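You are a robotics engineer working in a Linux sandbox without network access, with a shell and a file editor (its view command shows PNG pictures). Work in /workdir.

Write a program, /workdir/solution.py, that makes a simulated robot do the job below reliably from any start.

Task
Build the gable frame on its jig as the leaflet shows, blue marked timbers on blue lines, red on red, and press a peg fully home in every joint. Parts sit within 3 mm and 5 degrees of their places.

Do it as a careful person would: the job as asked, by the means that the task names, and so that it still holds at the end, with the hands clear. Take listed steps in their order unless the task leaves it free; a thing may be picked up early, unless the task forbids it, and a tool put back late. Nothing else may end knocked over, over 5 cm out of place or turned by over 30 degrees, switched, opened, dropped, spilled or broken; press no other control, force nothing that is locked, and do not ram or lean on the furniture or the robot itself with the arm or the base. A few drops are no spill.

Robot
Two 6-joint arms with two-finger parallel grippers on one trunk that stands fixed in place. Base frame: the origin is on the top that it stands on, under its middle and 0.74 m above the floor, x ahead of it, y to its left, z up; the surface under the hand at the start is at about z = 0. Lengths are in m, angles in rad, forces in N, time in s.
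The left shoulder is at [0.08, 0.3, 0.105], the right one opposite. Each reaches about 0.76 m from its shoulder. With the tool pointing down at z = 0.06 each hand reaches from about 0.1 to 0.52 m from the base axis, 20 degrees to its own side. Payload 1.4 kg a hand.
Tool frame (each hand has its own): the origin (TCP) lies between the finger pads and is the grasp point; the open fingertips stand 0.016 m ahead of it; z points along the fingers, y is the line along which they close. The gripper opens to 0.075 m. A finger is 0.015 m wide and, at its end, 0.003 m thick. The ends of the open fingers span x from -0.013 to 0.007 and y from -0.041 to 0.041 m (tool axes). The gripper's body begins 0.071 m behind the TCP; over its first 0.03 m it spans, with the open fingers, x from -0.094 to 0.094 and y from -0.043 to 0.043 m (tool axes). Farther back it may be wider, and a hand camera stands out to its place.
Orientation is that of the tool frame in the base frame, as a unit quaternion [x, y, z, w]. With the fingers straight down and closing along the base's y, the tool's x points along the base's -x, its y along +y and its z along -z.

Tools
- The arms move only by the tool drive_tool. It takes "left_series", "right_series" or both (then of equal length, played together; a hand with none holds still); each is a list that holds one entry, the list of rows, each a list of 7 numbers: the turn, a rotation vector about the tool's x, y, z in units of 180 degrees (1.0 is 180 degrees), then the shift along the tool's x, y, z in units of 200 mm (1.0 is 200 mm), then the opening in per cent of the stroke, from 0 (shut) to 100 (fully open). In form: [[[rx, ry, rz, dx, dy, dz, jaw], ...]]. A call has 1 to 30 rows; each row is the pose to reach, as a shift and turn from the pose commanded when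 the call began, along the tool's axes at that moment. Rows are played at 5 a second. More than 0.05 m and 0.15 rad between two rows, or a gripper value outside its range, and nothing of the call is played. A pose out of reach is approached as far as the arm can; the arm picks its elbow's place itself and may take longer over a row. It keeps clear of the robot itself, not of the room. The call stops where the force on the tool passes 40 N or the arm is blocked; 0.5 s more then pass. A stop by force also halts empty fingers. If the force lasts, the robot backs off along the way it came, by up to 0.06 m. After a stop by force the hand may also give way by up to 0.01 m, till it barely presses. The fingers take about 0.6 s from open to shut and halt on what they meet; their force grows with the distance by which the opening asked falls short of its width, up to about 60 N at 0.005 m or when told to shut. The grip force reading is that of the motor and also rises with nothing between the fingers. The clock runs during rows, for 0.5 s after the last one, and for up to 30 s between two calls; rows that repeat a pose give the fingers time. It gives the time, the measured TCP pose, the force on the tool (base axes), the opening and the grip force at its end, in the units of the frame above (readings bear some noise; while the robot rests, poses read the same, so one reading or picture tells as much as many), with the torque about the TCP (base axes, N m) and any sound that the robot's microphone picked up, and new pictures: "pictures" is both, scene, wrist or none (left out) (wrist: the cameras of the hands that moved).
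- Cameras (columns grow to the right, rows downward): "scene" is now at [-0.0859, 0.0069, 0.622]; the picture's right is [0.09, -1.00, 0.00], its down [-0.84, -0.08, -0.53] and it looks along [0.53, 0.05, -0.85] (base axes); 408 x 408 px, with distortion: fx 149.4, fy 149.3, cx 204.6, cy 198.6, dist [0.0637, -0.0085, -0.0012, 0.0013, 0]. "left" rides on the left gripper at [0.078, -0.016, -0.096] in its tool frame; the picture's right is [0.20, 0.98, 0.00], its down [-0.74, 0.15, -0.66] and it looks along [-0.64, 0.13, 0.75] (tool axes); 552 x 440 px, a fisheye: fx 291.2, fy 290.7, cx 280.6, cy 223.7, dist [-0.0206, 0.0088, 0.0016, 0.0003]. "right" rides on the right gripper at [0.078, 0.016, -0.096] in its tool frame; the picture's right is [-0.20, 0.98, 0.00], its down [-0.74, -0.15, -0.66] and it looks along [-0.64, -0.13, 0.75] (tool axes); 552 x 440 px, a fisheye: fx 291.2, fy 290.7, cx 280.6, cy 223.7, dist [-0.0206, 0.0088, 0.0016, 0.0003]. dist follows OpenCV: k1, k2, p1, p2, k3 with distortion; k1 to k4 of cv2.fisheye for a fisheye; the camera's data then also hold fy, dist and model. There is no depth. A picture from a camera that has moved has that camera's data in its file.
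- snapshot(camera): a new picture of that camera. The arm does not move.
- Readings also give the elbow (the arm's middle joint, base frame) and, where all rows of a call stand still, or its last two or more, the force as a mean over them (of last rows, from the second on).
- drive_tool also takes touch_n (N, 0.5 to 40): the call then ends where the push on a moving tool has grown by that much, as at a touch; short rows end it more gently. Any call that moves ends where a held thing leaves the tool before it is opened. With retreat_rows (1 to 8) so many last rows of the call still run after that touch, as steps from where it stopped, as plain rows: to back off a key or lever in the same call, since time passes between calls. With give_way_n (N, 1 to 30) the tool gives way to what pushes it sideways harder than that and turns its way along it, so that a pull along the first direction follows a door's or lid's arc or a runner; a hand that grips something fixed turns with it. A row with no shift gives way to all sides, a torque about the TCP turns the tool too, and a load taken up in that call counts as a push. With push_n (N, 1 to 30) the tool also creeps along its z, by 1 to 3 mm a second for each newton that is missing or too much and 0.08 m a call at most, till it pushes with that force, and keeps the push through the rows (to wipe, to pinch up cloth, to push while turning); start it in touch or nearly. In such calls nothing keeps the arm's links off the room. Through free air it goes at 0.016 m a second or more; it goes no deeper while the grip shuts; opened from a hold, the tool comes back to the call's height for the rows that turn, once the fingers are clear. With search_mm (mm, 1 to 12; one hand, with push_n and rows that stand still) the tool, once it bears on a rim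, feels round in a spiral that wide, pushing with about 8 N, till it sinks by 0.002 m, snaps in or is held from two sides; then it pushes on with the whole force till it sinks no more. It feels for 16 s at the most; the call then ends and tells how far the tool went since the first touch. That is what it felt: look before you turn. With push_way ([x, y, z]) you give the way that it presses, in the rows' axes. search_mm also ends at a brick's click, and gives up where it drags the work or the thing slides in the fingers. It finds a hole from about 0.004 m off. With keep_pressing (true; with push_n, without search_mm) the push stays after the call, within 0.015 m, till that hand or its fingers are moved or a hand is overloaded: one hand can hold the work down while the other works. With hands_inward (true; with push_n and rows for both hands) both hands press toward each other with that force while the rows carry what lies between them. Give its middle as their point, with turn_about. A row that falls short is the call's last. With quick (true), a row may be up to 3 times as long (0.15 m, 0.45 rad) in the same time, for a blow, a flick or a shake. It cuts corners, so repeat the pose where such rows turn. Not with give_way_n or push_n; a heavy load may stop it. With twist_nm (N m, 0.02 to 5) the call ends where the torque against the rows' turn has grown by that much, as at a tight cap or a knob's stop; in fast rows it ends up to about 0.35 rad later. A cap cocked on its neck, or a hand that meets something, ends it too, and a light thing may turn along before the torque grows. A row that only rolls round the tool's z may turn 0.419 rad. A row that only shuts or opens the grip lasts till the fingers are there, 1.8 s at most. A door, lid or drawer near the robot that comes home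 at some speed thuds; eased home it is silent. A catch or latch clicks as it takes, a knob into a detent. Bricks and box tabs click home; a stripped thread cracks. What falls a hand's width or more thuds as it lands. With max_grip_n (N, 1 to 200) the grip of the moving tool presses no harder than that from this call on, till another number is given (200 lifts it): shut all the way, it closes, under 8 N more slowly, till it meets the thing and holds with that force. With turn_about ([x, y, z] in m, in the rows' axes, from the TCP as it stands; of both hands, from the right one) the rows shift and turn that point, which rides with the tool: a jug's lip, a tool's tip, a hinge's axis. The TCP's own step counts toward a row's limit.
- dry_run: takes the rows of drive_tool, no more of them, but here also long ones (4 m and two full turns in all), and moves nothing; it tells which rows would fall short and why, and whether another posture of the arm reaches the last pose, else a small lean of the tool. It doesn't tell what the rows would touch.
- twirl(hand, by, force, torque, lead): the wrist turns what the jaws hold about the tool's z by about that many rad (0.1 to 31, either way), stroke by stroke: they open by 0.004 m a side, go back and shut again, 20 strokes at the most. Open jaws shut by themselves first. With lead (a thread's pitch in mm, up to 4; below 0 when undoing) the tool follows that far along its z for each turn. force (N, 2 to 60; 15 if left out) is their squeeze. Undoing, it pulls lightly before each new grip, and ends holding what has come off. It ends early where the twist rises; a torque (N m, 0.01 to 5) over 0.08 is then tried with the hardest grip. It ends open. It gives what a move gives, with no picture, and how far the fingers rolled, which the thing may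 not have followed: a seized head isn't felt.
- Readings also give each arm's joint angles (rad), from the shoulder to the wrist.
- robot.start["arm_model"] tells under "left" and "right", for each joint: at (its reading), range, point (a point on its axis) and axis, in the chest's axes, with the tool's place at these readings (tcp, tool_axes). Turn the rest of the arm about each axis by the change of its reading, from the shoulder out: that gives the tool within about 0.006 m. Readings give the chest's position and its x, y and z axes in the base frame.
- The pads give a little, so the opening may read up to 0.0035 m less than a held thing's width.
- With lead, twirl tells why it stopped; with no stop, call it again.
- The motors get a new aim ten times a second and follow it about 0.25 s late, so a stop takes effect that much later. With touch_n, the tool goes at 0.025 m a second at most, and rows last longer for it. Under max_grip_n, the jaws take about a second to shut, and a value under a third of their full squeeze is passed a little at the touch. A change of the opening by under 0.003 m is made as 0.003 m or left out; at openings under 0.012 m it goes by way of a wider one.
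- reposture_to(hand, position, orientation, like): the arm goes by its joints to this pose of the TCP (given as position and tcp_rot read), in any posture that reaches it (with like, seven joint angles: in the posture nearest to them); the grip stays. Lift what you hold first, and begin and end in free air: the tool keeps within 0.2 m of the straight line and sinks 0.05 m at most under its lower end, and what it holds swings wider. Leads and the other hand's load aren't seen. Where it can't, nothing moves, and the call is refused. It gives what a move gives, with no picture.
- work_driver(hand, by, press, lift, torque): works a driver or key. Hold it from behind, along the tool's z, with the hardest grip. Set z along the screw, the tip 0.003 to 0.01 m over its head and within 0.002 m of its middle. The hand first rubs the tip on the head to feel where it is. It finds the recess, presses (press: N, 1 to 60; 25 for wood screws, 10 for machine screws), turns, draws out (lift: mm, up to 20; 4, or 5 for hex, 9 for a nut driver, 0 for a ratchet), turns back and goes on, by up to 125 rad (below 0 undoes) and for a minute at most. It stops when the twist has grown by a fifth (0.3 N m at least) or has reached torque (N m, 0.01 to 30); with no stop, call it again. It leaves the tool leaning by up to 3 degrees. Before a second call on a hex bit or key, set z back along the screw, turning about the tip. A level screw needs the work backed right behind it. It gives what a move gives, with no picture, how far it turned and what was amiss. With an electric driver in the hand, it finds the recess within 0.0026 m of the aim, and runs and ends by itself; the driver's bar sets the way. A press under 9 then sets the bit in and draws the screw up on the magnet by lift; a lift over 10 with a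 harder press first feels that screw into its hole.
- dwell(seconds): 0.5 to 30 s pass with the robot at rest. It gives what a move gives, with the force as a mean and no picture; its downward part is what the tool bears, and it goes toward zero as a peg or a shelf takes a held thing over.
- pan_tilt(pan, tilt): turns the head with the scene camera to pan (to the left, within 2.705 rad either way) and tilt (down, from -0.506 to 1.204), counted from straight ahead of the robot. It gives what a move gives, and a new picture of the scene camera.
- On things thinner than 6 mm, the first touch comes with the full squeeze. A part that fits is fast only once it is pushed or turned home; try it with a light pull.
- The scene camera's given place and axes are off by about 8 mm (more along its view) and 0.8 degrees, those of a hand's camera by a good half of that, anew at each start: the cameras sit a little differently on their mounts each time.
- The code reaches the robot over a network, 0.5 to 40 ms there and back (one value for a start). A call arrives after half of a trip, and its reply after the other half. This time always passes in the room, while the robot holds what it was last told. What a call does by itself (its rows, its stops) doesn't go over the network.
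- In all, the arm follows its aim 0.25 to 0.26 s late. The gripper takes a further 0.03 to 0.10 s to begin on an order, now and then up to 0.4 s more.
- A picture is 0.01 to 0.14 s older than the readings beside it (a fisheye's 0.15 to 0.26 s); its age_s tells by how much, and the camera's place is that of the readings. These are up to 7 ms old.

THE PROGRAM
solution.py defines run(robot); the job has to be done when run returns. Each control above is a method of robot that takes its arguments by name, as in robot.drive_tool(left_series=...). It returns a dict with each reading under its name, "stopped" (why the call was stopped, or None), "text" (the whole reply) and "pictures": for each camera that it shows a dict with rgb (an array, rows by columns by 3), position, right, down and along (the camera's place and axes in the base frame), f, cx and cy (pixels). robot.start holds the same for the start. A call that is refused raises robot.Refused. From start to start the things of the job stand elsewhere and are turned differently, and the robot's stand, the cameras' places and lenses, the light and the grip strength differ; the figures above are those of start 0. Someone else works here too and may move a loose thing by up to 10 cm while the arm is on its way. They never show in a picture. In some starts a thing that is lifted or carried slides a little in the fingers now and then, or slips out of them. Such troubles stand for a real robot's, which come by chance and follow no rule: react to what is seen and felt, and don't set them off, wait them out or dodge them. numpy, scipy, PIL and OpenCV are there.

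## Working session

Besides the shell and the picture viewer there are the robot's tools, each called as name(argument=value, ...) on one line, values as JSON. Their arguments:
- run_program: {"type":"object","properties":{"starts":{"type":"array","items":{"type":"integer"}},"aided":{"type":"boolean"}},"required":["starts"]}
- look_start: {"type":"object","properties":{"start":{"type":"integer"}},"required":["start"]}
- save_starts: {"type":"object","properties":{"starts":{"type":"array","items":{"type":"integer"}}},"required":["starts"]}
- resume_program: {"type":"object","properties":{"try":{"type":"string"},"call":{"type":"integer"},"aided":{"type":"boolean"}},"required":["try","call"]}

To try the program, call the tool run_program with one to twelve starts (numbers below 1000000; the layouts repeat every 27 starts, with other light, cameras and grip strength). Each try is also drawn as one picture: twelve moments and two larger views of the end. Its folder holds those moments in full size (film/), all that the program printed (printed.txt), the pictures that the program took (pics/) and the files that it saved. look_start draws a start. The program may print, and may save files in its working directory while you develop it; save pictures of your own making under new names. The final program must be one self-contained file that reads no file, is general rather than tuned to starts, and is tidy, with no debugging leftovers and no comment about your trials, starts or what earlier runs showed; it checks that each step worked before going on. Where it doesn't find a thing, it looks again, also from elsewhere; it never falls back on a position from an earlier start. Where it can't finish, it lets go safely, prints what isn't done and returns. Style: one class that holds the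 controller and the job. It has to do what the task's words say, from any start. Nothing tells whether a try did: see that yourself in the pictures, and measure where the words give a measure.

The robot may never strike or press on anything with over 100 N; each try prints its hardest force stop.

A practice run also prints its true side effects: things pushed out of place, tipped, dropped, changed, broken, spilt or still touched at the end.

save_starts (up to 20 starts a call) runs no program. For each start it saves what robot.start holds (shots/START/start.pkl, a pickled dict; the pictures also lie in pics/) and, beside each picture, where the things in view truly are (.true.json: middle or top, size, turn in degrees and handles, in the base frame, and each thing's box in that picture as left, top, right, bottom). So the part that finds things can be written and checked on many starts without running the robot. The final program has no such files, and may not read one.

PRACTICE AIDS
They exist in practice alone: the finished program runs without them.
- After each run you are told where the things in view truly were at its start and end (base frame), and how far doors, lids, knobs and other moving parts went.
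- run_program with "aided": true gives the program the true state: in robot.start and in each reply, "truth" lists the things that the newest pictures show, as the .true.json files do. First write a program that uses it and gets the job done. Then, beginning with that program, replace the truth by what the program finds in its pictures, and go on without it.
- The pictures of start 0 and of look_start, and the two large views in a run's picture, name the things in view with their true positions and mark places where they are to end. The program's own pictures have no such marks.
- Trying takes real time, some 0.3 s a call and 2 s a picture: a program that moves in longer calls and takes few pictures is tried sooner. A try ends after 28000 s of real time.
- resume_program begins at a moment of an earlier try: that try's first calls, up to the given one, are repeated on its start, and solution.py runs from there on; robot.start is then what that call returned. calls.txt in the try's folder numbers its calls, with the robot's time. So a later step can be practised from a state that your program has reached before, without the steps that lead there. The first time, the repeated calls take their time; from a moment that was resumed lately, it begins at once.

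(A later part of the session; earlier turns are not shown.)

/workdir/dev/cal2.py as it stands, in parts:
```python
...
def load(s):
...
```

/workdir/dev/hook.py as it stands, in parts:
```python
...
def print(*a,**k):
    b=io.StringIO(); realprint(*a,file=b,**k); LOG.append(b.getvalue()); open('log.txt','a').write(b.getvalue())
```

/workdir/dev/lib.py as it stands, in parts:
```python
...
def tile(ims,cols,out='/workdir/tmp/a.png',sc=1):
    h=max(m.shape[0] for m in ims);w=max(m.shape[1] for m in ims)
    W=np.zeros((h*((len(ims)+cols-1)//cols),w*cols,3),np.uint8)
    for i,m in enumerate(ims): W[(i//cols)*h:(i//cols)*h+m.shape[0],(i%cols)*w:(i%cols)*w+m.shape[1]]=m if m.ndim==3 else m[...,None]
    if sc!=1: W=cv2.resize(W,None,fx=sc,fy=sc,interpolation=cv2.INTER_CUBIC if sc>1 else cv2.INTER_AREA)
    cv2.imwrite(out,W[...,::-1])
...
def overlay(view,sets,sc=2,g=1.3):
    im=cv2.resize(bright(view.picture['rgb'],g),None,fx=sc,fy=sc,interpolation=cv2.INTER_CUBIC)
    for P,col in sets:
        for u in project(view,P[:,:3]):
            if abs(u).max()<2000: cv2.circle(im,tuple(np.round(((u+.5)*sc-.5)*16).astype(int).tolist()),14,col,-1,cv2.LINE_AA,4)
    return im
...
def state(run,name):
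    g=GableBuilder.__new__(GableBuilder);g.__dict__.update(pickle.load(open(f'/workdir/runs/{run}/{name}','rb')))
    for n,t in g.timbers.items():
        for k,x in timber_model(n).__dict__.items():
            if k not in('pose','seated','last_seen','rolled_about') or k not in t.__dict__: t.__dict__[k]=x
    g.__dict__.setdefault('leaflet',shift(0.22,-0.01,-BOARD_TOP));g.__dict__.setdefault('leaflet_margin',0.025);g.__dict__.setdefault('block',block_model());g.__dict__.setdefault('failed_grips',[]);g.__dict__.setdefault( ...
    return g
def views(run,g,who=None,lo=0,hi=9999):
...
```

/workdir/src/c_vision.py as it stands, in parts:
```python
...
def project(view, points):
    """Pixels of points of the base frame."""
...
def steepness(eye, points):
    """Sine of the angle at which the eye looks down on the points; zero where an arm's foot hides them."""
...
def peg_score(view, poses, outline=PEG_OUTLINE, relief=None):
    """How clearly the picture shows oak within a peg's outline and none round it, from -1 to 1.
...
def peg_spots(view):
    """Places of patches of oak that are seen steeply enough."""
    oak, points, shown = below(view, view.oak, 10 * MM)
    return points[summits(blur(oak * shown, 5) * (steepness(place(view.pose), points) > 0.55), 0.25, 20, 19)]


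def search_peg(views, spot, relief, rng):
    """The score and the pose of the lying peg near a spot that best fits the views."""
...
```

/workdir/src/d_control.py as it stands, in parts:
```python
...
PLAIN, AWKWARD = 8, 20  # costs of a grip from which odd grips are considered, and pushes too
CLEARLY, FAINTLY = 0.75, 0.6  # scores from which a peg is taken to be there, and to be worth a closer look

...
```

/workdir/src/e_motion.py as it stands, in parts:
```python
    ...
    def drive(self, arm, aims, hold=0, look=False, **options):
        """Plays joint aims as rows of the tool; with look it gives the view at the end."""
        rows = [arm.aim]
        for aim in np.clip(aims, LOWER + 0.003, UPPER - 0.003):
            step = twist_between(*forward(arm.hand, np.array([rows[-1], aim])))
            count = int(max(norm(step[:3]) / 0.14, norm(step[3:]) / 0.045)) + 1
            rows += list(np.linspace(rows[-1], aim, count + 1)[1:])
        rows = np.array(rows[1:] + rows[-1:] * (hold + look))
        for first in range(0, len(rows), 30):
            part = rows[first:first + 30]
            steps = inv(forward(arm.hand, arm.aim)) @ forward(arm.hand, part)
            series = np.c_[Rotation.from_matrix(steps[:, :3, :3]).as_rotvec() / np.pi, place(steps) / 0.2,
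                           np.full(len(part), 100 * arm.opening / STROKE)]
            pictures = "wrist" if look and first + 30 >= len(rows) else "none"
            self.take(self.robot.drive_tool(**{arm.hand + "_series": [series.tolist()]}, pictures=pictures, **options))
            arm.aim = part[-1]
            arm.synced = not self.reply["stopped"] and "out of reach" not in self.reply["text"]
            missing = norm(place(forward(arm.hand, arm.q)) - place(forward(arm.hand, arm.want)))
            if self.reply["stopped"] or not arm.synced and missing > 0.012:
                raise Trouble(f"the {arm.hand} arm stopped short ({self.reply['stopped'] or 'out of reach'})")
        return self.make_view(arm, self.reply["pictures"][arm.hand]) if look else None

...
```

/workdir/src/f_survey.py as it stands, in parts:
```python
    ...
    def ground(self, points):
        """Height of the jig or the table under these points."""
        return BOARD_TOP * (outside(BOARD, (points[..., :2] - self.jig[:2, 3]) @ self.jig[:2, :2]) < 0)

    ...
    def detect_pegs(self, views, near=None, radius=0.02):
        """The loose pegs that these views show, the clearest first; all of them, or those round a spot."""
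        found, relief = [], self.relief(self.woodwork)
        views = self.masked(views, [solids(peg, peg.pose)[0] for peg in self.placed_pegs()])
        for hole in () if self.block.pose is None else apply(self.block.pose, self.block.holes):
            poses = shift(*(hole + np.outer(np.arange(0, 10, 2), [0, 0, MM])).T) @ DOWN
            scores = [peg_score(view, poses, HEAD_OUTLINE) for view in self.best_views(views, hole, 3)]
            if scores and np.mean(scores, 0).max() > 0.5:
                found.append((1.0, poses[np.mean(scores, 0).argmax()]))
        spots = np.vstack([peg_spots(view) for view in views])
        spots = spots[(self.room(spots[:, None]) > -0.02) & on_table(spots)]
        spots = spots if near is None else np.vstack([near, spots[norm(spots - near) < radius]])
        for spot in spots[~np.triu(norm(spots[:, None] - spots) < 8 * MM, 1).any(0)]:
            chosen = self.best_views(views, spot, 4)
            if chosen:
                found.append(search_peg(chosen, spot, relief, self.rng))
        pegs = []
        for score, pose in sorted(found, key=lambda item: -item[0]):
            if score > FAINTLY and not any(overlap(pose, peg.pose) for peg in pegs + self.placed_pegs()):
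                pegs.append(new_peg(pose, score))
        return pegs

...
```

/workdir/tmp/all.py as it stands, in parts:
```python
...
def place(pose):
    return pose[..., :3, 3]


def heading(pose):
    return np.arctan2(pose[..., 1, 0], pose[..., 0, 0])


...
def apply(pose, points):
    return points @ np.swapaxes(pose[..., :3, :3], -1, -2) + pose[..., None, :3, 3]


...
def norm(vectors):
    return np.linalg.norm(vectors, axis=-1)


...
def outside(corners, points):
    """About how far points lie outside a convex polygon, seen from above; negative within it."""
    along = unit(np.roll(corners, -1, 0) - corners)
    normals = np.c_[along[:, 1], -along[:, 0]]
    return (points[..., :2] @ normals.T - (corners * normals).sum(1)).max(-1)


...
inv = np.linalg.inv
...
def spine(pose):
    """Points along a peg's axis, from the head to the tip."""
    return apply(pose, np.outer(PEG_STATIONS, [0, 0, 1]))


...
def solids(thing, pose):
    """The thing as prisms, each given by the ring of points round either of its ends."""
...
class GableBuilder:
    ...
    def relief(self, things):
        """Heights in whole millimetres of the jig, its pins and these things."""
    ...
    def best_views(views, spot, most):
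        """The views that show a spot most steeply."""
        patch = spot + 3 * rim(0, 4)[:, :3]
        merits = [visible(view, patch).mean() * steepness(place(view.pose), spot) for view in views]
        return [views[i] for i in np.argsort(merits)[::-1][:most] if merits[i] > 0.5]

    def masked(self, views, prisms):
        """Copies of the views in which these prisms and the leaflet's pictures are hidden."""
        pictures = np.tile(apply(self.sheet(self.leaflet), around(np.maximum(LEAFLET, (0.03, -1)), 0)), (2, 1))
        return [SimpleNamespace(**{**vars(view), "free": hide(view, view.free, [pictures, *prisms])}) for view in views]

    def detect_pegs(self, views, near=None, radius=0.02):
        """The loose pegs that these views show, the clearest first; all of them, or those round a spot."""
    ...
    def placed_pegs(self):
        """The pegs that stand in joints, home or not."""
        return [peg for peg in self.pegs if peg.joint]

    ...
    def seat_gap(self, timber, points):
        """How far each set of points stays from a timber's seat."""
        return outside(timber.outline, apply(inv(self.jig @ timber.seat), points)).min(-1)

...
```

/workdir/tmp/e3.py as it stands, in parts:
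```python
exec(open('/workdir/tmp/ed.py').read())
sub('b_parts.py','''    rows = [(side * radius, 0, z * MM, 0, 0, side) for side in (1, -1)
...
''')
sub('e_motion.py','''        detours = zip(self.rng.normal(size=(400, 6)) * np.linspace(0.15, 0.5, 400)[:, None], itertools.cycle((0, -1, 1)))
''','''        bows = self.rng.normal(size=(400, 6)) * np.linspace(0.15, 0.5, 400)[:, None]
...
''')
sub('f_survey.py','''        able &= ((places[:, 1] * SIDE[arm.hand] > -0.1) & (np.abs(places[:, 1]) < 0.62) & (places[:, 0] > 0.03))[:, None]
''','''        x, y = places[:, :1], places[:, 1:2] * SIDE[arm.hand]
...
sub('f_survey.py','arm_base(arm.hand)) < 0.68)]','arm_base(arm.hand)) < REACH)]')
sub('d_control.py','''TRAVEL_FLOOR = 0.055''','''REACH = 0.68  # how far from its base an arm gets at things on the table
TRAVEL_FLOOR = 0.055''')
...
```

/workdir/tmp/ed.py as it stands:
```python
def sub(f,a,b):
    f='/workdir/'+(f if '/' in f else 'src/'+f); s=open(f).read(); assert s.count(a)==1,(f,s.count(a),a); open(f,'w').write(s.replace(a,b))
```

```bash
cd /workdir; python3 - <<'E'
exec(open('tmp/ed.py').read())
sub('d_control.py' if 'arm.synced = not self.reply' in open('src/d_control.py').read() else 'e_motion.py','''            arm.aim = part[-1]
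            arm.synced = not self.reply["stopped"] and "out of reach" not in self.reply["text"]
''','''            arm.aim, arm.synced = part[-1], "out of reach" not in self.reply["text"]
            if self.reply["stopped"]:  # a stop resets the commanded poses of both hands
                self.left.synced = self.right.synced = False
''')
E
grep -n "synced" src/*.py; grep -vE "measured|^     [0-9]|tip |clearance|entered" runs/043_start33/log.txt | tail -52 | cut -c1-170
```

```text
src/d_control.py:63:        return SimpleNamespace(hand=hand, q=q, want=q, aim=q, way=np.zeros(6), synced=False, opening=STROKE,
src/e_motion.py:60:        arm.want, arm.aim, arm.way, arm.synced = q, q, np.zeros(6), True
src/e_motion.py:77:            arm.aim, arm.synced = part[-1], "out of reach" not in self.reply["text"]
src/e_motion.py:79:                self.left.synced = self.right.synced = False
src/e_motion.py:81:            if self.reply["stopped"] or not arm.synced and missing > 0.012:
src/e_motion.py:117:        if not arm.synced:
   joint ('blue post', 'blue brace', (-65, 105)) 0.26 1.0 nominal [ 5.133  0.    40.932]
   across 547 8 1.0 [ 0.8  0.  -0.3]
  checked 561 21 1.0 0.99 [0.1 0.2 0. ]
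saved p7.pkl at call 561 clock 1274.9 cpu 265
peg 561 9.3 right 0.013 False [ 323.304 -138.018    6.5  ] [0.998 0.    0.071] None
    descended [ 1.1  0.3 -0.7]
   picked 568 0.83 0.0109
peg 574 0.7 right 0.008 True [ 306.731 -173.2      6.5  ] [-1.  0.  0.] None
    descended [-1.1  0.6 -0.6]
   picked 580 0.96 0.0064
   joint ('tie beam', 'red post', (0, -105)) 0.26 1.1 nominal [ 5.133  0.    40.932]
   across 587 11 1.0 [ 1.8 -0.  -2.6]
  checked 600 18 0.86 0.94 [ 0.2  0.2 -0.2]
saved p8.pkl at call 600 clock 1368.5 cpu 276
peg 600 7.4 right 0.013 False [ 188.412 -350.128    6.5  ] [0.9   0.    0.435] None
    descended [-0.8  0.5  0.5]
   picked 607 0.79 0.0115
peg 613 0.7 right 0.008 True [ 219.181 -349.438    6.5  ] [-1.  0.  0.] None
    detour 613 0.03393038773420526
    descended [ 0.8 -0.8  1.7]
   picked 620 0.76 0.0064
   joint ('tie beam', 'blue post', (0, 105)) 0.26 1.0 nominal [ 5.133  0.    40.932]
   across 627 11 1.0 [-2.3 -0.  -3.4]
  checked 642 20 0.95 0.75 [ 0.  -0.  -0.6]
saved p9.pkl at call 642 clock 1463.8 cpu 285
peg 642 17.6 left 0.008 False [401.132  10.245  18.5  ] [-1.     0.    -0.019] None
TROUBLE a peg has moved 644
saved trouble644.pkl at call 644 clock 1472.4 cpu 289
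peg 650 7.9 left 0.013 False [400.727  95.636  18.5  ] [ 0.825  0.    -0.565] None
TROUBLE a peg has moved 652
saved trouble652.pkl at call 652 clock 1490.7 cpu 296
peg 658 8.9 left 0.035 False [497.648 141.657  18.5  ] [ 0.06   0.998 -0.012] None
TROUBLE a peg has moved 660
saved trouble660.pkl at call 660 clock 1511.6 cpu 306
leaflet 58.208317 [ 0.21  -0.003 -0.012]
TROUBLE no grip suits the peg 717
saved trouble717.pkl at call 717 clock 1656.0 cpu 422
TROUBLE no grip suits the peg 723
saved trouble723.pkl at call 723 clock 1694.7 cpu 433
TROUBLE no grip suits the peg 729
saved trouble729.pkl at call 729 clock 1714.4 cpu 445
leaflet 57.038765 [ 0.21  -0.003 -0.012]
peg 787 1.3 right 0.008 True [ 455.693 -124.792   12.812] [-1.  0.  0.] None
    descended [ 1.4 -0.2  1.2]
   picked 794 0.85 0.0067
   joint ('blue rafter', 'red rafter', (150, 0)) 0.4 1.6 nominal [ 8.908  0.    40.616]
   across 801 10 0.91 [ 2.8  0.  -0.7]
  checked 814 21 1.0 0.96 [-0.1 -0.5 -0.8]
saved p10.pkl at call 814 clock 1960.9 cpu 532
inspect 816 {'blue rafter'}
inspect 818 set()
The frame is built and every peg is home.
```

```bash
cd /workdir; grep -n "def peg_spots" -B2 -A130 src/c_vision.py | cut -d- -f2- | cut -c1-130 | head -200
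```

```text
375:def peg_spots(view):
    """Places of patches of oak that are seen steeply enough."""
    oak, points, shown = below(view, view.oak, 10 * MM)
    return points[summits(blur(oak * shown, 5) * (steepness(place(view.pose), points) > 0.55), 0.25, 20, 19)]


def search_peg(views, spot, relief, rng):
    """The score and the pose of the lying peg near a spot that best fits the views."""
    scale, yaws = np.array([5 * MM, 5 * MM, 0.4]), rng.uniform(-np.pi, np.pi, 2000)
    origins = spot - spin(Z, yaws)[:, :3, 0] * rng.uniform(-HEAD / 2, SHANK, (len(yaws), 1))
    tries = np.c_[origins[:, :2], yaws] + 0.6 * scale * rng.normal(size=(len(yaws), 3))
    for _ in range(7):
        poses = resting(relief, *tries.T)
        end_on = [(unit(place(poses) - place(view.pose)) * poses[:, :3, 2]).sum(1) for view in views]
        scores = [peg_score(view, poses, relief=relief) for view in views] - 0.25 * np.power(end_on, 6)
        score = np.sort(scores, 0)[-3:].mean(0) - 0.2 * poses[:, 2, 2]**2
        order, scale = np.argsort(-score)[:25], 0.6 * scale
        tries = offspring(tries[order], 12, scale, rng)
    return score[order[0]], poses[order[0]]
```

```bash
cd /workdir; sed -n 285,374p src/c_vision.py; cat > tmp/t123.py <<'E'
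exec(open('dev/lib.py').read())
run='043_start33'
g=state(run,'trouble717.pkl')
print([(place(p.pose)*1e3).round(0).tolist()+[round(float(p.score),2)] for p in g.pegs if not p.joint], place(g.jig), heading(g.jig))
spot=np.array([0.456,-0.125,0.013])
ims=[]
for lo,hi in ((20,90),(660,717),(729,787)):
    V=views(run,g,'take_stock',lo,hi)
    for hand in ('right','left'):
        W=[v for v in V if v.hand==hand]
        W=g.masked(W,[solids(peg, peg.pose)[0] for peg in g.placed_pegs()] if lo>100 else [])
        sp=np.vstack([peg_spots(v) for v in W]); d=norm(sp[:,:2]-spot[:2])
        ch=g.best_views(W,spot,4)
        print(lo,hand,len(W),'spots near',(np.sort(d)[:3]*1e3).round(0),[(v.n,round(float(steepness(place(v.pose),spot)),2)) for v in ch])
        if ch:
            s,p=search_peg(ch,spot,g.relief(g.woodwork if lo>100 else []),g.rng); print('   ',s,place(p)*1e3,p[:3,2],[round(float(peg_score(v,p[None])[0]),2) for v in ch])
            if hand=='right':
              for v in ch:
                u=project(v,spot[None])[0].astype(int); im=overlay(v,[(spine(p),(255,0,0))],sc=3)
                im=np.pad(im,((150,150),(150,150),(0,0)))[u[1]*3:u[1]*3+300,u[0]*3:u[0]*3+300]; ims.append(im)
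tile(ims,4)
E
python3 tmp/t123.py
```

```text
        return False
    if kind == WHITE or not visible(view, point)[0]:
        return True
    red, green, blue = colours(view, project(view, point))[0]
    return blue > 1.2 * red if kind == BLUE else red > 1.7 * green


def pale_map(rgb):
    """How strongly yellow each pixel is, as a logarithm; the timbers are more so than all else."""
    values = channels(blur(rgb.astype(np.float32), 1))
    return np.log(np.maximum(values[WOOD] - values[BLUE], 0) + 30)


def bar_spot(view, length):
    """Score, middle and heading of the clearest pale bar of this length."""
    step, found = 3 * MM, []
    shade, points = top_view(view, pale_map(view.picture["rgb"]), place(view.pose)[:2, None] + (-0.3, 0.3), 0.03, step)
    shown = visible(view, points) & (steepness(place(view.pose), points) > 0.5) & on_table(points)
    layers = np.float32(np.dstack([shade, shown, points[..., :2]]))
    for turn in np.arange(0, np.pi, 0.05):
        warp = cv2.getRotationMatrix2D((100, 100), -np.degrees(turn), 1)
        shade, shown, x, y = cv2.split(cv2.warpAffine(layers, warp, (200, 200)))
        ridge = np.clip((shade - np.maximum(np.roll(shade, 7, 1), np.roll(shade, -7, 1))) / 0.3, -1, 1)
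        score = cv2.blur(ridge * shown, (3, int(length / step)), borderType=cv2.BORDER_CONSTANT)
        best = np.unravel_index(score.argmax(), score.shape)
        found.append((score[best], x[best], y[best], turn))
    return max(found)


def search_bar(views, length, spot, rng):
    """The score and the pose of the pale bar near a spot that best fits the views, whichever way it is rolled."""
    edges = trace(strip((-length / 2, 0), (length / 2, 0)), 0, WOOD)[::2]
    inward, maps = np.cross([0, 0, 1], edges[:, 3:6]), [pale_map(view.picture["rgb"]) for view in views]
    scale = np.array([15 * MM, 15 * MM, 0.05, 8 * MM, 0.1])
    tries = np.r_[spot, 0.025, 0] + scale * rng.normal(size=(4000, 5))
    for _ in range(9):
        x, y, yaw, z, pitch = tries.T
        poses, score = shift(x, y, z) @ spin(Z, yaw) @ spin(Y, pitch), 0
        for view, shade in zip(views, maps):
            nearer = np.sign(((place(inv(poses) @ view.pose)[:, None] - edges[:, :3]) * inward).sum(-1, keepdims=True))
            outline = edges[:, :3] + nearer * (0, 0, HEIGHT / 2)
            pixels = project(view, np.stack([apply(poses, outline + way * 3 * MM * inward) for way in (1, -1)]))
            inner, outer = sample(shade, pixels)
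            score = score + ((np.tanh((inner - outer) / 0.3) - 0.2) * sample(view.free, pixels).all(0)).mean(1)
        order, scale = np.argsort(-score)[:25], 0.65 * scale
        tries = offspring(tries[order], 20, scale, rng)
    return score[order[0]] / len(views), poses[order[0]]


def silhouette(view, poses, outline=PEG_OUTLINE):
    """The edge points of a peg's outline as the camera sees it, for one pose or many."""
    along, ray = poses[..., :3, 2], unit(place(poses) - place(view.pose))
    across = unit(np.cross(ray, along))
    depth = np.cross(across, along) * np.where((along * ray).sum(-1, keepdims=True) > 0, 1, -1)
    axes = np.stack([across, depth, along], -2)
    points = outline[:, :3] @ axes + place(poses)[..., None, :]
    return np.concatenate([points, outline[:, 3:] @ axes, np.full_like(points[..., :1], OAK)], -1)


def fit_peg(view, pose, cov, outline=PEG_OUTLINE):
    """Fits a peg's outline to the picture, from starts all over the range that the covariance allows."""
    sizes, axes = np.linalg.eigh(cov[3:, 3:])
    reaches = np.round(2.2 * np.sqrt(sizes) / (2 * MM))
    fits = []
    for start in 2 * MM * grid(*(np.arange(-reach, reach + 1) for reach in reaches)).T @ axes.T:
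        edges = silhouette(view, shift(*start) @ pose, outline)
        fit = fit_edges(view, edges, view.free, place(pose), cov, (4, 2.5, 2.5))
        fit.pose = fit.motion @ shift(*start) @ pose
        step = place(fit.pose) - place(pose)
        fit.evidence = fit.count * (3 - 2 / max(fit.share, 0.01)) - 0.3 * step @ inv(cov[3:, 3:]) @ step
        fits.append(fit)
    return max(fits, key=lambda fit: fit.evidence)


def peg_score(view, poses, outline=PEG_OUTLINE, relief=None):
    """How clearly the picture shows oak within a peg's outline and none round it, from -1 to 1.

    Both of its sides have to be in the picture, and what the relief hides counts for a little."""
    edges = silhouette(view, poses, outline)
    inward = 1.3 * MM * unit(np.cross(place(view.pose) - edges[..., :3], edges[..., 3:6]))
    pixels = project(view, np.stack([edges[..., :3] + inward, edges[..., :3] - inward]))
    inner, outer = sample(view.oak, pixels)
    shown, marks = sample(view.free, pixels).all(0), np.tanh((inner - outer) / 0.4)
    if relief is not None:
        points = edges[..., :3] + np.multiply.outer((7 * MM, 20 * MM), unit(place(view.pose) - edges[..., :3]))
        marks = np.where((height(relief, points) > points[..., 2]).any(0), np.maximum(marks, 0.4), marks)
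    sides = np.c_[outline[:, 0] >= 0, outline[:, 0] <= 0].astype(float)
    return ((marks * shown) @ sides / np.maximum(shown @ sides, sides.sum(0) / 2)).mean(-1)


[] [0.363 0.083 0.012] 0.013949804864367159
20 right 12 spots near [ 2.  4. 14.] [(56, 0.93), (38, 0.83), (50, 0.75)]
    0.48476756806060745 [ 456.49  -126.506   12.812] [0.53  0.728 0.435] [0.39, 0.54, 0.68]
20 left 12 spots near [141. 148. 150.] []
660 right 12 spots near [2. 3. 7.] [(685, 0.94), (679, 0.84), (671, 0.76), (683, 0.6)]
    0.6497808493647028 [ 455.735 -125.737   12.812] [0.543 0.718 0.435] [0.53, 0.33, 0.81, 0.74]
660 left 12 spots near [69. 80. 90.] []
729 right 12 spots near [2. 7. 9.] [(745, 0.98), (751, 0.82), (747, 0.62), (738, 0.57)]
    0.6748634735388481 [ 455.654 -124.919   12.812] [0.449 0.78  0.435] [0.73, 0.44, 0.7, 0.72]
729 left 12 spots near [120. 161. 188.] []
```

View /workdir/tmp/a.png

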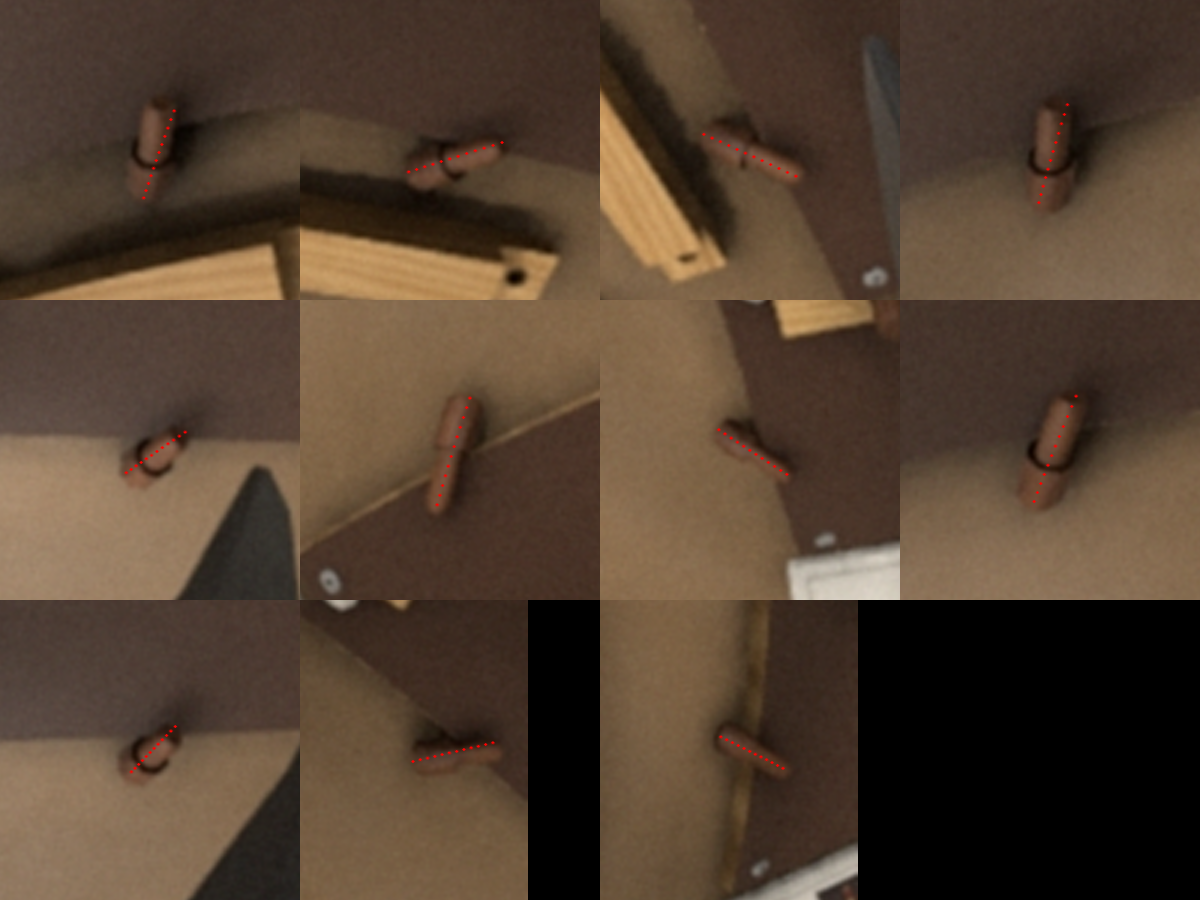

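```bash
cd /workdir; for r in runs/04[0-3]_*; do echo "$(basename $r) surveys $(grep -c '^leaflet' $r/log.txt) : $(grep '^TROUBLE' $r/log.txt | sed 's/^TROUBLE //; s/ [0-9]*$//' | cut -c1-42 | sort | uniq -c | awk '{$1=$1};1' | tr '\n' ';')"; done; grep -n "def resting" -A32 src/*.py | cut -d- -f3-; grep -n "def oak_map" -B8 -A14 src/c_vision.py
```

```text
040_start1 surveys 3 : 3 a peg has moved;20 the right arm stopped short (out of reach);
040_start10 surveys 2 : 
040_start12 surveys 1 : 1 a peg has moved;1 the blue post has moved;1 the right arm stopped short (out of reach);
040_start4 surveys 1 : 1 a peg has moved;1 the left arm stopped short (stopped in row;1 the red brace has slid in the fingers;
040_start5 surveys 1 : 1 a peg has moved;1 the collar beam has moved;4 the fingers missed the peg;1 the right arm stopped short (stopped in ro;
040_start7 surveys 2 : 6 a peg has moved;1 a peg is not in its joint;4 the fingers missed the peg;1 the jig is not where it was;1 the left arm stopped short (stopped in row;
040_start8 surveys 1 : 2 a peg has moved;3 the fingers missed the peg;1 the left arm stopped short (stopped in row;
040_start9 surveys 1 : 
041_start0 surveys  : 
041_start1 surveys  : 
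041_start2 surveys  : 
042_start1 surveys 1 : 1 a peg does not find its hole;3 a peg does not get home;7 a peg has moved;2 the fingers missed the peg;1 the left hand missed a peg;1 the right arm stopped short (out of reach);
042_start13 surveys 1 : 1 the left arm stopped short (stopped in row;
042_start15 surveys 1 : 1 a peg does not find its hole;1 a peg has moved;2 the fingers missed the peg;
042_start16 surveys 2 : 
042_start17 surveys 1 : 1 the red post has moved;
042_start18 surveys 1 : 1 the fingers missed the peg;
042_start19 surveys 3 : 2 a peg has moved;1 the red brace has slid in the fingers;
042_start2 surveys 2 : 3 a peg has moved;1 the blue post has moved;
043_start27 surveys 1 : 
043_start28 surveys 2 : 2 a peg has moved;1 the blue brace has moved;1 the blue rafter has moved;1 the blue rafter is not to be seen in the f;
043_start30 surveys 1 : 1 the fingers missed the peg;
043_start33 surveys 4 : 4 a peg has moved;3 no grip suits the peg;2 the red post has moved;
043_start38 surveys 1 : 
043_start41 surveys 1 : 1 the fingers missed the peg;1 the red brace has slid in the fingers;1 the red rafter has slid in the fingers;
043_start42 surveys 1 : 2 a peg has moved;
043_start46 surveys 1 : 1 the red post has moved;1 the right arm stopped short (stopped in ro;
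src/b_parts.py:167:def resting(relief, x, y, yaw):
    """Poses in which pegs come to rest on the relief, with their tips toward the heading yaw."""
    tilts = np.linspace(-0.9, 0.9, 25)
    poses = shift(x, y) @ spin(Z, yaw)
    axes = apply(poses[..., None, :, :], spine(spin(Y, np.pi / 2 + tilts)))
    radii = np.outer(np.cos(tilts), np.where(PEG_STATIONS < MM, HEAD_RADIUS, SHANK_RADIUS))
    lifts = (height(relief, axes) + radii - axes[..., 2]).max(-1)
    lowest = (lifts + PEG_BALANCE * np.sin(tilts)).argmin(-1)
    lift = np.take_along_axis(lifts, lowest[..., None], -1)[..., 0]
    return shift(z=lift) @ poses @ spin(Y, np.pi / 2 + tilts[lowest])


def on_table(points):
    return (np.abs(points[..., :2] - (0.36, 0.08)) < (0.4, 0.59)).all(-1)


def cell(points):
    """Column and row in a relief, which is a map of heights over the table at a millimetre a cell."""
    return np.clip(np.round(points[..., :2] / MM + (150, 800)).astype(np.int32), 0, (999, 1599))


def height(relief, points):
    column, row = np.moveaxis(cell(points), -1, 0)
    return relief[row, column] * MM


def solids(thing, pose):
    """The thing as prisms, each given by the ring of points round either of its ends."""
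    if thing.name != "peg":
        return [apply(pose, np.vstack([around(thing.outline, z) for z in (0, -thing.height)]))]
    ring = rim(0, 8)[:, :3] / HOLE_RADIUS
    return [apply(pose, np.vstack([radius * ring, radius * ring + (0, 0, end)]))
            for radius, end in ((HEAD_RADIUS, -HEAD), (SHANK_RADIUS, SHANK))]
51-    return np.stack([red, green, blue, (red + green) / 2])
52-
53-
54-def tints(rgb):
55-    """Red over green and green over blue, as logarithms."""
56-    return -np.diff(np.log(rgb + 4), axis=-1)
57-
58-
59:def oak_map(rgb, board_tint):
60-    """How much each pixel looks like a peg, from 0 to 1: redder than table and timbers, yellower than the jig."""
61-    redder, yellower = np.moveaxis(tints(blur(rgb.astype(np.float32), 0.8)) - np.float32(board_tint), -1, 0)
62-    return np.clip(np.minimum((redder - 0.38 * yellower + 0.115) / 0.13, (yellower - 0.3 * redder) / 0.1), 0, 1)
63-
64-
65-def colours(view, pixels):
66-    return sample(view.picture["rgb"].astype(np.float32), pixels)
67-
68-
69-def visible(view, points):
70-    return sample(view.free, project(view, points)) > 0
71-
72-
73-def steepness(eye, points):grep: runs/041_start0/log.txt: No such file or directory
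grep: runs/041_start0/log.txt: No such file or directory
grep: runs/041_start1/log.txt: No such file or directory
grep: runs/041_start1/log.txt: No such file or directory
grep: runs/041_start2/log.txt: No such file or directory
grep: runs/041_start2/log.txt: No such file or directory
```

```bash
cd /workdir; cat > tmp/t124.py <<'E'
exec(open('dev/lib.py').read())
import re
FAINTLY=0.5
for run in sys.argv[1:]:
    sv=[(m[0],int(m[1])) for m in re.findall(r'saved (\S+) at call (\d+)',open(f'runs/{run}/log.txt').read())]
    ns=[];T={}
    for f in sorted(glob.glob(f'runs/{run}/v/*.pkl')):
        d=pickle.load(open(f,'rb'))
        if 'take_stock' in d['who'] and d['n']>120: ns.append(d['n']); T[d['n']]=d['truth']
    groups=np.split(ns,np.where(np.diff(ns)>6)[0]+1)
    for grp in groups:
        name=[s for s in sv if s[1]>=grp[-1]]
        name=(name[0] if name else sv[-1])[0]
        before=[s for s in sv if s[1]<=grp[0]][-1][0]
        g=state(run,before); g.pegs=g.placed_pegs()
        V=views(run,g,'take_stock',grp[0],grp[-1])
        print(run,grp[0],grp[-1],before,len(g.pegs))
        for hand in ('right','left'):
            W=[v for v in V if v.hand==hand]
            if not W: continue
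            for p in g.detect_pegs(W):
                gap=min(g.seat_gap(t,spine(p.pose)) for t in g.timbers.values())
                blk=outside(g.block.outline,apply(inv(g.block.pose),spine(p.pose))).min() if g.block.pose is not None else 9
                print('   ',hand,(place(p.pose)*1e3).round(0),round(float(p.score),2),'gap',round(gap*1e3),'block',round(blk*1e3))
E
(python3 tmp/t124.py 040_start10 042_start16 042_start2 043_start28 > tmp/o1.txt 2>&1 &  python3 tmp/t124.py 043_start33 040_start7 042_start19 > tmp/o2.txt 2>&1; wait); cat tmp/o1.txt tmp/o2.txt
```

```text
040_start10 668 715 p9.pkl 10
    right [ 302. -258.    7.] 0.8 gap 116 block 12
    right [474.  75.  19.] 0.66 gap 10 block 333
    right [396. 123.  19.] 0.63 gap 10 block 382
    right [561. 131.   7.] 0.56 gap 41 block 389
    right [337. 222.  21.] 0.55 gap 11 block 490
    right [349.   0.  19.] 0.52 gap -1 block 263
    right [452. 211.  19.] 0.52 gap 30 block 474
    right [545. 117.  19.] 0.52 gap 25 block 377
    left [410.   9.  20.] 0.62 gap 8 block 279
    left [542.  43.  19.] 0.58 gap 23 block 305
    left [289.  -5.  19.] 0.58 gap 3 block 263
    left [320.  17.  19.] 0.53 gap 9 block 282
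    left [399. 171.  19.] 0.52 gap 6 block 432
042_start16 664 711 p9.pkl 10
    right [ 233. -339.    7.] 0.76 gap 183 block 20
    right [387.  48.  19.] 0.66 gap 1 block 308
    right [466.  76.  19.] 0.58 gap 5 block 336
    right [388. -20.  19.] 0.57 gap 2 block 240
    right [532. 173.  19.] 0.56 gap 49 block 433
    right [307. 138.  19.] 0.54 gap 23 block 402
    right [482.  68.  19.] 0.53 gap 8 block 332
    right [342.  85.  19.] 0.53 gap 17 block 345
    right [313. 101.  19.] 0.53 gap 30 block 362
    right [534. 126.  19.] 0.52 gap 21 block 401
    right [245. 207.  19.] 0.51 gap 2 block 470
    right [278. -41.  19.] 0.51 gap 4 block 233
    right [492.  27.  19.] 0.5 gap 3 block 293
    left [277.  -6.  19.] 0.6 gap 4 block 266
    left [414.  68.  19.] 0.57 gap 12 block 329
    left [475.  88.  19.] 0.53 gap 9 block 352
042_start2 633 681 trouble623.pkl 10
    right [  -8. -200.    7.] 0.9 gap 152 block 160
    right [348.  94.  19.] 0.51 gap -1 block 350
    right [425. 103.  19.] 0.5 gap 7 block 360
    left [167. -42.  19.] 0.62 gap 3 block 229
    left [278. 179.  21.] 0.5 gap 4 block 436
043_start28 731 778 p9.pkl 10
    right [ 370. -271.    7.] 0.76 gap 131 block 7
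    right [442.  58.  19.] 0.54 gap 6 block 323
    right [482.  28.  19.] 0.5 gap 8 block 299
    left [380.   1.  19.] 0.68 gap 12 block 266
    left [259. -44.  19.] 0.66 gap 4 block 234
    left [399. -56.  19.] 0.63 gap 10 block 215
    left [463.   6.  19.] 0.55 gap 9 block 278
    left [515.  39.  19.] 0.52 gap 20 block 306
    left [259.  -4.  19.] 0.51 gap 9 block 273
    left [450.  86.  19.] 0.51 gap 8 block 353
043_start33 477 524 p6.pkl 7
    right [ 323. -138.    7.] 0.73 gap 26 block 129
    right [ 377. -378.    7.] 0.68 gap 197 block 24
    right [ 193. -345.    7.] 0.66 gap 227 block 63
    right [ 455. -124.   13.] 0.64 gap 71 block 134
    right [383.  74.  19.] 0.54 gap 6 block 329
    left [327. -65.  19.] 0.6 gap 13 block 199
    left [378. 181.  19.] 0.6 gap 2 block 436
    left [422. -50.  19.] 0.59 gap 14 block 207
    left [397.  11.  19.] 0.58 gap 13 block 266
    left [534. 154.  19.] 0.53 gap 43 block 408
    left [394.  42.  19.] 0.53 gap 8 block 302
    left [465.  92.  19.] 0.52 gap 7 block 351
043_start33 669 717 trouble660.pkl 10
    right [379.  59.  19.] 0.67 gap 1 block 313
    right [ 456. -126.   13.] 0.65 gap 70 block 132
    right [262. 154.  19.] 0.52 gap 18 block 423
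    right [330.  39.  19.] 0.51 gap 7 block 296
    right [384. 140.  21.] 0.5 gap 11 block 394
    left [466.  -7.  19.] 0.66 gap 19 block 251
    left [409. -41.  19.] 0.64 gap 1 block 218
    left [400. 106.  19.] 0.59 gap 9 block 368
    left [502.  22.  19.] 0.58 gap 23 block 278
    left [425. -45.  19.] 0.56 gap 13 block 216
    left [403.   8.  19.] 0.56 gap 8 block 270
    left [381. 174.  26.] 0.52 gap 0 block 433
043_start33 738 787 trouble729.pkl 10
    right [ 456. -125.   13.] 0.68 gap 71 block 134
    right [316. 221.  19.] 0.62 gap 12 block 485
    right [390. 167.  19.] 0.6 gap 8 block 424
    right [342.  96.  19.] 0.58 gap 5 block 352
    right [411.  80.  19.] 0.58 gap 10 block 335
    right [315. -40.  19.] 0.57 gap 2 block 230
    right [243. -31.  38.] 0.54 gap -6 block 241
    right [471.  86.  19.] 0.51 gap 5 block 343
    left [334. 103.  19.] 0.54 gap 10 block 359
    left [313.  85.  19.] 0.52 gap 35 block 342
    left [242. -52.  22.] 0.51 gap 0 block 207
040_start7 759 807 trouble750.pkl 9
    right [475. -18.  19.] 0.77 gap 5 block 242
    right [ 182. -417.    7.] 0.71 gap 245 block 82
    right [398. -17.  22.] 0.59 gap 1 block 241
    right [527. 108.  19.] 0.54 gap 4 block 367
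    right [486. 148.  19.] 0.52 gap 4 block 408
    left [427.  21.  19.] 0.56 gap 4 block 276
    left [294. -44.  19.] 0.56 gap 8 block 227
    left [548.  49.  19.] 0.52 gap 12 block 305
042_start19 637 684 p8.pkl 9
    right [ 231. -290.    7.] 0.81 gap 176 block 23
    right [467.  89.  19.] 0.6 gap 8 block 345
    right [ 410. -352.    7.] 0.59 gap 210 block 8
    right [462. 162.  19.] 0.57 gap 4 block 424
    right [377.  52.  19.] 0.5 gap 1 block 306
    left [342.  -6.  28.] 0.6 gap -1 block 260
    left [454.  60.  19.] 0.58 gap 4 block 313
    left [253. -45.  19.] 0.55 gap 12 block 224
    left [371.  48.  38.] 0.54 gap -5 block 302
    left [538.  78.  19.] 0.52 gap 6 block 331
042_start19 768 815 trouble759.pkl 10
    right [ 411. -353.    7.] 0.66 gap 210 block 7
    right [379.  73.  19.] 0.57 gap 4 block 327
    right [534. 100.  19.] 0.52 gap 3 block 354
    left [307. -32.  38.] 0.66 gap -1 block 237
    left [355.  29.  38.] 0.63 gap -11 block 296
```

```bash
cd /workdir; cat > tmp/t125.py <<'E'
import glob,re,numpy as np
on,off=[],[]
for f in sorted(glob.glob('runs/04[0-3]_*/log.txt')+glob.glob('runs/039_*/log.txt')):
    last=None
    for l in open(f):
        m=re.match(r'peg \d+ \S+ \w+ \S+ \w+ \[\s*(\S+)\s+(\S+)\s+(\S+)\s*\]',l)
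        if m: last=float(m[3])
        m=re.match(r'\s+picked \d+ (\S+)',l)
        if m and last is not None: (on if 15<last<24 else off).append(float(m[1]))
print(len(on),np.sort(on)[:25]);print(len(off),np.sort(off)[:25])
E
python3 tmp/t125.py
```

```text
13 [0.76 0.83 0.85 0.85 0.88 0.9  0.92 0.93 0.94 0.96 0.96 0.97 0.98]
410 [0.63 0.63 0.63 0.65 0.67 0.68 0.72 0.75 0.76 0.76 0.76 0.79 0.79 0.8
 0.81 0.83 0.85 0.86 0.86 0.86 0.86 0.87 0.87 0.87 0.87]
```

```bash
cd /workdir; python3 - <<'E'
exec(open('tmp/ed.py').read())
sub('f_survey.py','''                found.append(search_peg(chosen, spot, relief, self.rng))
''','''                score, pose = search_peg(chosen, spot, relief, self.rng)
                on_jig = self.ground(spine(pose)).all()  # pegs stand out better there, but shadows can pass for them
                found.append((score - 0.1 * on_jig, pose))
''')
sub('d_control.py','CLEARLY, FAINTLY = 0.75, 0.6 ','CLEARLY, FAINTLY = 0.75, 0.55 ')
E
grep -n "FAINTLY\|CLEARLY" src/*.py; cat src/h_timbers.py
```

```text
src/d_control.py:31:CLEARLY, FAINTLY = 0.75, 0.55  # scores from which a peg is taken to be there, and to be worth a closer look
src/f_survey.py:103:            if score > FAINTLY and not any(overlap(pose, peg.pose) for peg in pegs + self.placed_pegs()):
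src/f_survey.py:127:            wanted = new.score > CLEARLY or len(self.pegs) < len(JOINTS)
src/i_pegs.py:312:            plan = min(plans, key=lambda plan: min(plan.cost, 100) + 100 * max(CLEARLY - plan.thing.score, 0))

    # ---- timbers

    @staticmethod
    def timber_grips(timber, deepest=15):
        """Tool poses in a timber's frame, by direction and tilt and then by place along it, and their costs."""
        reach = min(timber.length / 2 - 0.015, 0.066)
        turn, tilt, along = grid((0, np.pi), np.linspace(-0.6, 0.6, 9), np.linspace(-reach, reach, 19))
        deepest = 9 if "brace" in timber.name else deepest  # a brace leaves little room for the inner finger
        depth = np.minimum(15 - 7 * np.abs(np.sin(tilt)), deepest) * MM
        tools = shift(along, 0, -depth) @ spin(Z, turn) @ DOWN @ spin(Y, -tilt) @ shift(MM, 0, -FINGERTIP)
        ahead = apply(inv(tools), timber.holes)[..., 0]
        notched = np.maximum(0.028 - np.abs(timber.holes[:, 0] - along[:, None]).min(1), 0)
        costs = (along / 0.045)**2 + (tilt / 0.5)**2 + 2 * (tilt > 0.5) + (notched / 0.01)**2
        costs += 0.5 * (np.abs(ahead - 0.045).min(1) > 0.03)  # no hole would be close to the camera
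        return tools.reshape(18, -1, 4, 4), costs.reshape(18, -1)

    def hole(self, name, mate):
        """The middle of the hole at which a timber meets another."""
        timber = self.timbers[name]
        return apply(timber.pose, timber.holes)[timber.mates.index(mate)]

    def seat_pose(self, timber):
        """Where a timber belongs: in line with the tie beam, and with its holes over those of the seated timbers."""
        tie = self.timbers["tie beam"]
        pose = tie.pose @ inv(tie.seat) @ timber.seat if tie.seated else self.jig @ timber.seat
        mates = [name for name in timber.mates if self.timbers[name].seated]
        if mates:
            own = timber.holes[[timber.mates.index(name) for name in mates]]
            goals = np.array([self.hole(name, timber.name) for name in mates])
            if len(mates) > 1:
                span = (goals[1] - goals[0]) * np.sign(own[1, 0] - own[0, 0])
                pose = spin(Z, np.arctan2(span[1], span[0]))
            pose = shift(*(goals - apply(pose, own)).mean(0)) @ pose
        return level(pose, BOARD_TOP + HEIGHT)

    def plan_timber(self, timber):
        """The best way to get at a timber, with a stop to lay it down at if the grip does not suit its seat."""
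        def pick_costs(arm, pose):
            return np.array([self.costs(arm, pose @ poses, openings, reliefs) + costs + 60 * lean**2
                             for lean, poses in zip(leans, leaned)])

        def grip_cost(pose):
            return min((self.costs(arm, pose @ tools, openings, reliefs) + costs).min() for arm in self.arms)

        reliefs, (tools, costs) = self.widened(timber), self.timber_grips(timber)
        openings, leans = (2 * HALF, TIMBER_OPENING), np.array([0, -0.12, 0.12, -0.25, 0.25, -0.38, 0.38])
        rolls = shift(z=np.abs(leans) * 0.012 - HEIGHT / 2) @ spin(X, leans) @ shift(z=HEIGHT / 2)
        leaned = rolls[:, None, None] @ tools
        picks, seats, plans = {}, {}, []
        for arm in self.arms:
            picks[arm.hand] = pick_costs(arm, timber.pose)
            seats[arm.hand] = self.costs(arm, self.seat_pose(timber) @ tools, [2 * HALF], reliefs)
            total = picks[arm.hand] + seats[arm.hand]
            plans.append(Plan(total.min(), timber, arm, leaned.reshape(-1, 4, 4)[total.argmin()]))
        if min(plan.cost for plan in plans) > PLAIN:
            stops, rows = self.free_spots(timber, reliefs), np.arange(len(tools))
            onward = np.full(len(stops), np.inf)
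            for arm in self.arms:
                best = (seats[arm.hand] + costs).argmin(1)
                total = self.costs(arm, stops[:, None] @ tools[rows, best], openings, reliefs)
                onward = np.minimum(onward, (total + (seats[arm.hand] + costs)[rows, best]).min(1))
            order = np.argsort(onward)[:150]
            for arm in self.arms:
                lean, best = np.divmod(picks[arm.hand].swapaxes(0, 1).reshape(len(rows), -1).argmin(1), tools.shape[1])
                total = self.costs(arm, stops[order, None] @ tools[rows, best], openings, reliefs)
                total += onward[order, None] + picks[arm.hand][lean, rows, best] + 3
                stop, row = np.unravel_index(total.argmin(), total.shape)
                plans.append(Plan(total.min(), timber, arm, leaned[lean[row], row, best[row]], stop=stops[order[stop]]))
        plan = min(plans, key=lambda plan: plan.cost)
        if grip_cost(timber.pose) > PLAIN:
            plan = self.or_push(plan, reliefs, grip_cost)
        return self.feasible(plan)

    def pick_timber(self, arm, timber, tool):
        """Takes up a timber with the tool at this pose in the timber's frame."""
        planned, up = timber.pose, unit(np.cross(tool[:3, 1], np.cross([0, 0, 1], tool[:3, 1])))
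        view = self.reach_for(arm, planned @ tool, planned[:3, :3] @ up)
        self.review(view)
        arm.opening = TIMBER_OPENING
        for lift in (0.022, 0):
            if timber.pose is not None:
                fit = fit_thing(view, timber, timber.pose, flat_spread(0.02, 2 * MM))
                timber.pose = fit.pose
                if fit.share < 0.55:
                    self.lose(timber, place(planned))
            if timber.pose is None or norm(apply(timber.pose - planned, timber.holes)).max() > 6 * MM:
                raise Trouble(f"the {timber.name} has moved")
            if lift:
                view = self.steer(arm, view, timber.pose @ shift(*up * lift) @ tool, pace=0.008, look=True)
        self.descend(arm, view, timber.pose @ tool, 0.008)
        grip = inv(tool) @ motion([np.arctan(tool[2, 1] / tool[1, 1]), 0, 0, 0, 0, 0], [0, 0, -HEIGHT / 2])
        self.grasp(arm, timber, shift(y=-(grip @ [0, 0, -HEIGHT / 2, 1])[1]) @ grip, 2 * HALF)
        self.lift(arm)

    def turn_over(self, timber):
        """Lays a timber whose top face is not up down flat or, if it lies flat, tips it onto its next face."""
        reliefs, (tools, costs), plans = self.widened(timber), self.timber_grips(timber, 9), []
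        pose = timber.pose @ spin(Z, np.pi * (timber.pose[:3, 0] @ timber.rolled_about < 0))
        ground = height(reliefs[0], apply(pose, around(timber.outline * (0.9, 0.5), 0, 24)))
        flat = np.ptp(ground) < MM
        if flat:
            pose = level(pose, ground.max() + HEIGHT + MM)
        stops, rows = self.free_spots(timber, reliefs, spin(X, TIPPING * flat)), np.arange(len(tools))
        for arm in self.arms:
            picks = self.costs(arm, pose @ tools, (2 * HALF, TIMBER_OPENING + 6 * MM), reliefs) + costs + costs[:, ::-1]
            grips = tools[rows, picks.argmin(1)]
            total = self.costs(arm, shift(z=3 * MM) @ stops[:, None] @ grips, [SEAT_OPENING], reliefs) + picks.min(1)
            for stop, row in np.argwhere(total == total.min(initial=1000))[:1]:
                plans.append((total[stop, row], arm, grips[row], stops[stop]))
        if not plans:
            self.lose(timber, place(pose))
            raise Trouble(f"no grip suits the {timber.name}")
        arm, tool, stop = min(plans, key=lambda plan: plan[0])[1:]
        print('turn over', self.robot.n, arm.hand, flat, place(tool), place(stop))
        view = self.reach_for(arm, pose @ tool)
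        arm.opening = TIMBER_OPENING + 6 * MM
        self.descend(arm, view, pose @ tool, 0.008)
        self.grasp(arm, timber, inv(tool), 2 * HALF - MM)
        self.lift(arm)
        view = self.travel(arm, shift(z=APPROACH) @ stop @ tool, look=True)
        self.check_hold(arm)
        self.steer(arm, view, shift(z=-4 * MM) @ stop @ tool, pace=0.008)
        self.set_opening(arm, SEAT_OPENING)
        arm.held, timber.last_seen, timber.rolled_about = None, place(stop), stop[:3, 0]
        self.move(arm, self.tool(arm, arm.want) @ shift(z=-0.03), pace=0.005)

    def seat_error(self, view, doubt=MM):
        """Adds to the view how far the held timber's holes are from their seat, sideways and in height."""
        timber = view.arm.held
        self.localise(self.measure_grip(view, doubt))
        miss = apply(self.view_tool(view) @ view.arm.grip, timber.holes) - apply(self.seat_pose(timber), timber.holes)
        view.off, view.high = norm(miss[:, :2]).max(), miss[:, 2].max()
        print('    ', self.robot.n, ((miss @ self.seat_pose(timber)[:3, :3])[[0, -1]] * 1e3).round(1).tolist())
        return view

    def hover(self, view, lift, tolerance, tries=1, **options):
        """Steers the held timber to a height over its seat, and again while it is too far off."""
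        arm = view.arm
        for _ in range(tries):
            goal = shift(z=lift) @ self.seat_pose(arm.held) @ inv(arm.grip)
            view = self.seat_error(self.steer(arm, view, goal, pace=0.005, look=True, **options))
            if view.off < tolerance:
                break
        return view

    def seat_timber(self, arm):
        """Steers the held timber over its seat, works it into the notches and trues it up."""
        timber = arm.held
        view = self.travel(arm, shift(z=APPROACH) @ self.seat_pose(timber) @ inv(arm.grip), look=True)
        self.seat_error(view, 3 * MM)
        if np.isinf(self.costs(arm, self.seat_pose(timber) @ inv(arm.grip)[None], [2 * HALF], self.widened(timber))[0]):
            raise Trouble(f"the {timber.name} has slid in the fingers")
        joints = timber.holes[[self.timbers[name].seated for name in timber.mates]]
        joints = joints if len(joints) else timber.holes
        axes = self.seat_pose(timber)[:3, :3]
        rocking = axes @ np.diag([0.06, min(0.04, 4 * MM / (np.ptp(timber.holes[:, 0]) + MM)), 0]) @ axes.T
        for attempt in range(10):
            point = apply(arm.grip, joints).mean(0)
            if view.high > 0.013:
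                view = self.hover(view, 0.025, 2 * MM, 3)
            if view.high > 0.006:
                view = self.hover(self.hover(view, 0.014, 1.4 * MM, 3), 0, 0, push=(point, 1))
            if MM < view.high < 0.006:
                view = self.hover(view, 0, 0, push=(point, 3 + attempt))
            if 2 * MM < view.high < 0.013:
                print('    wiggle')
                view = self.seat_error(self.wiggle(arm, point, rocking, 2.5 + 0.5 * min(attempt, 4), 4, look=True))
            if view.high < 2 * MM:
                break
        else:
            raise Trouble(f"the {timber.name} does not go into its seat")
        if view.off > 0.7 * MM:
            self.ease(arm)
            view = self.hover(view, 1.5 * MM, 0.7 * MM, 6)
        if view.high > 3 * MM:
            view = self.hover(view, 0, 0)
        pose = self.view_tool(view) @ arm.grip
        view = self.let_go(arm, SEAT_OPENING, look=True)
        timber.pose, timber.seated = level(pose, BOARD_TOP + HEIGHT), True
        self.localise(view)

    def fit_timber(self, timber):
        """Brings one timber from wherever it lies into its seat."""
        for _ in range(10):
            if timber.seated:
                return
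            self.look_round()
            strays = [peg for peg in self.pegs if self.seat_gap(timber, spine(peg.pose)) < HEAD_RADIUS + MM]
            if strays:
                self.relocate(self.improve(self.plan_peg(strays[0], self.widened(strays[0]))))
                continue
            if timber.pose is None and not self.find(timber):
                self.turn_over(timber)
                continue
            plan = self.plan_timber(timber)
            print('timber', timber.name, round(plan.cost, 1), plan.arm.hand, plan.stop is not None, place(plan.tool) * 1e3, plan.tool[:3, 2], plan.way, self.robot.n)
            if plan.way is not None:
                self.push(plan)
                continue
            self.pick_timber(plan.arm, timber, plan.tool)
            if plan.stop is None:
                self.seat_timber(plan.arm)
            else:
                self.lay_down(plan.arm, plan.stop)
        raise Trouble(f"the {timber.name} does not get to its seat")
```

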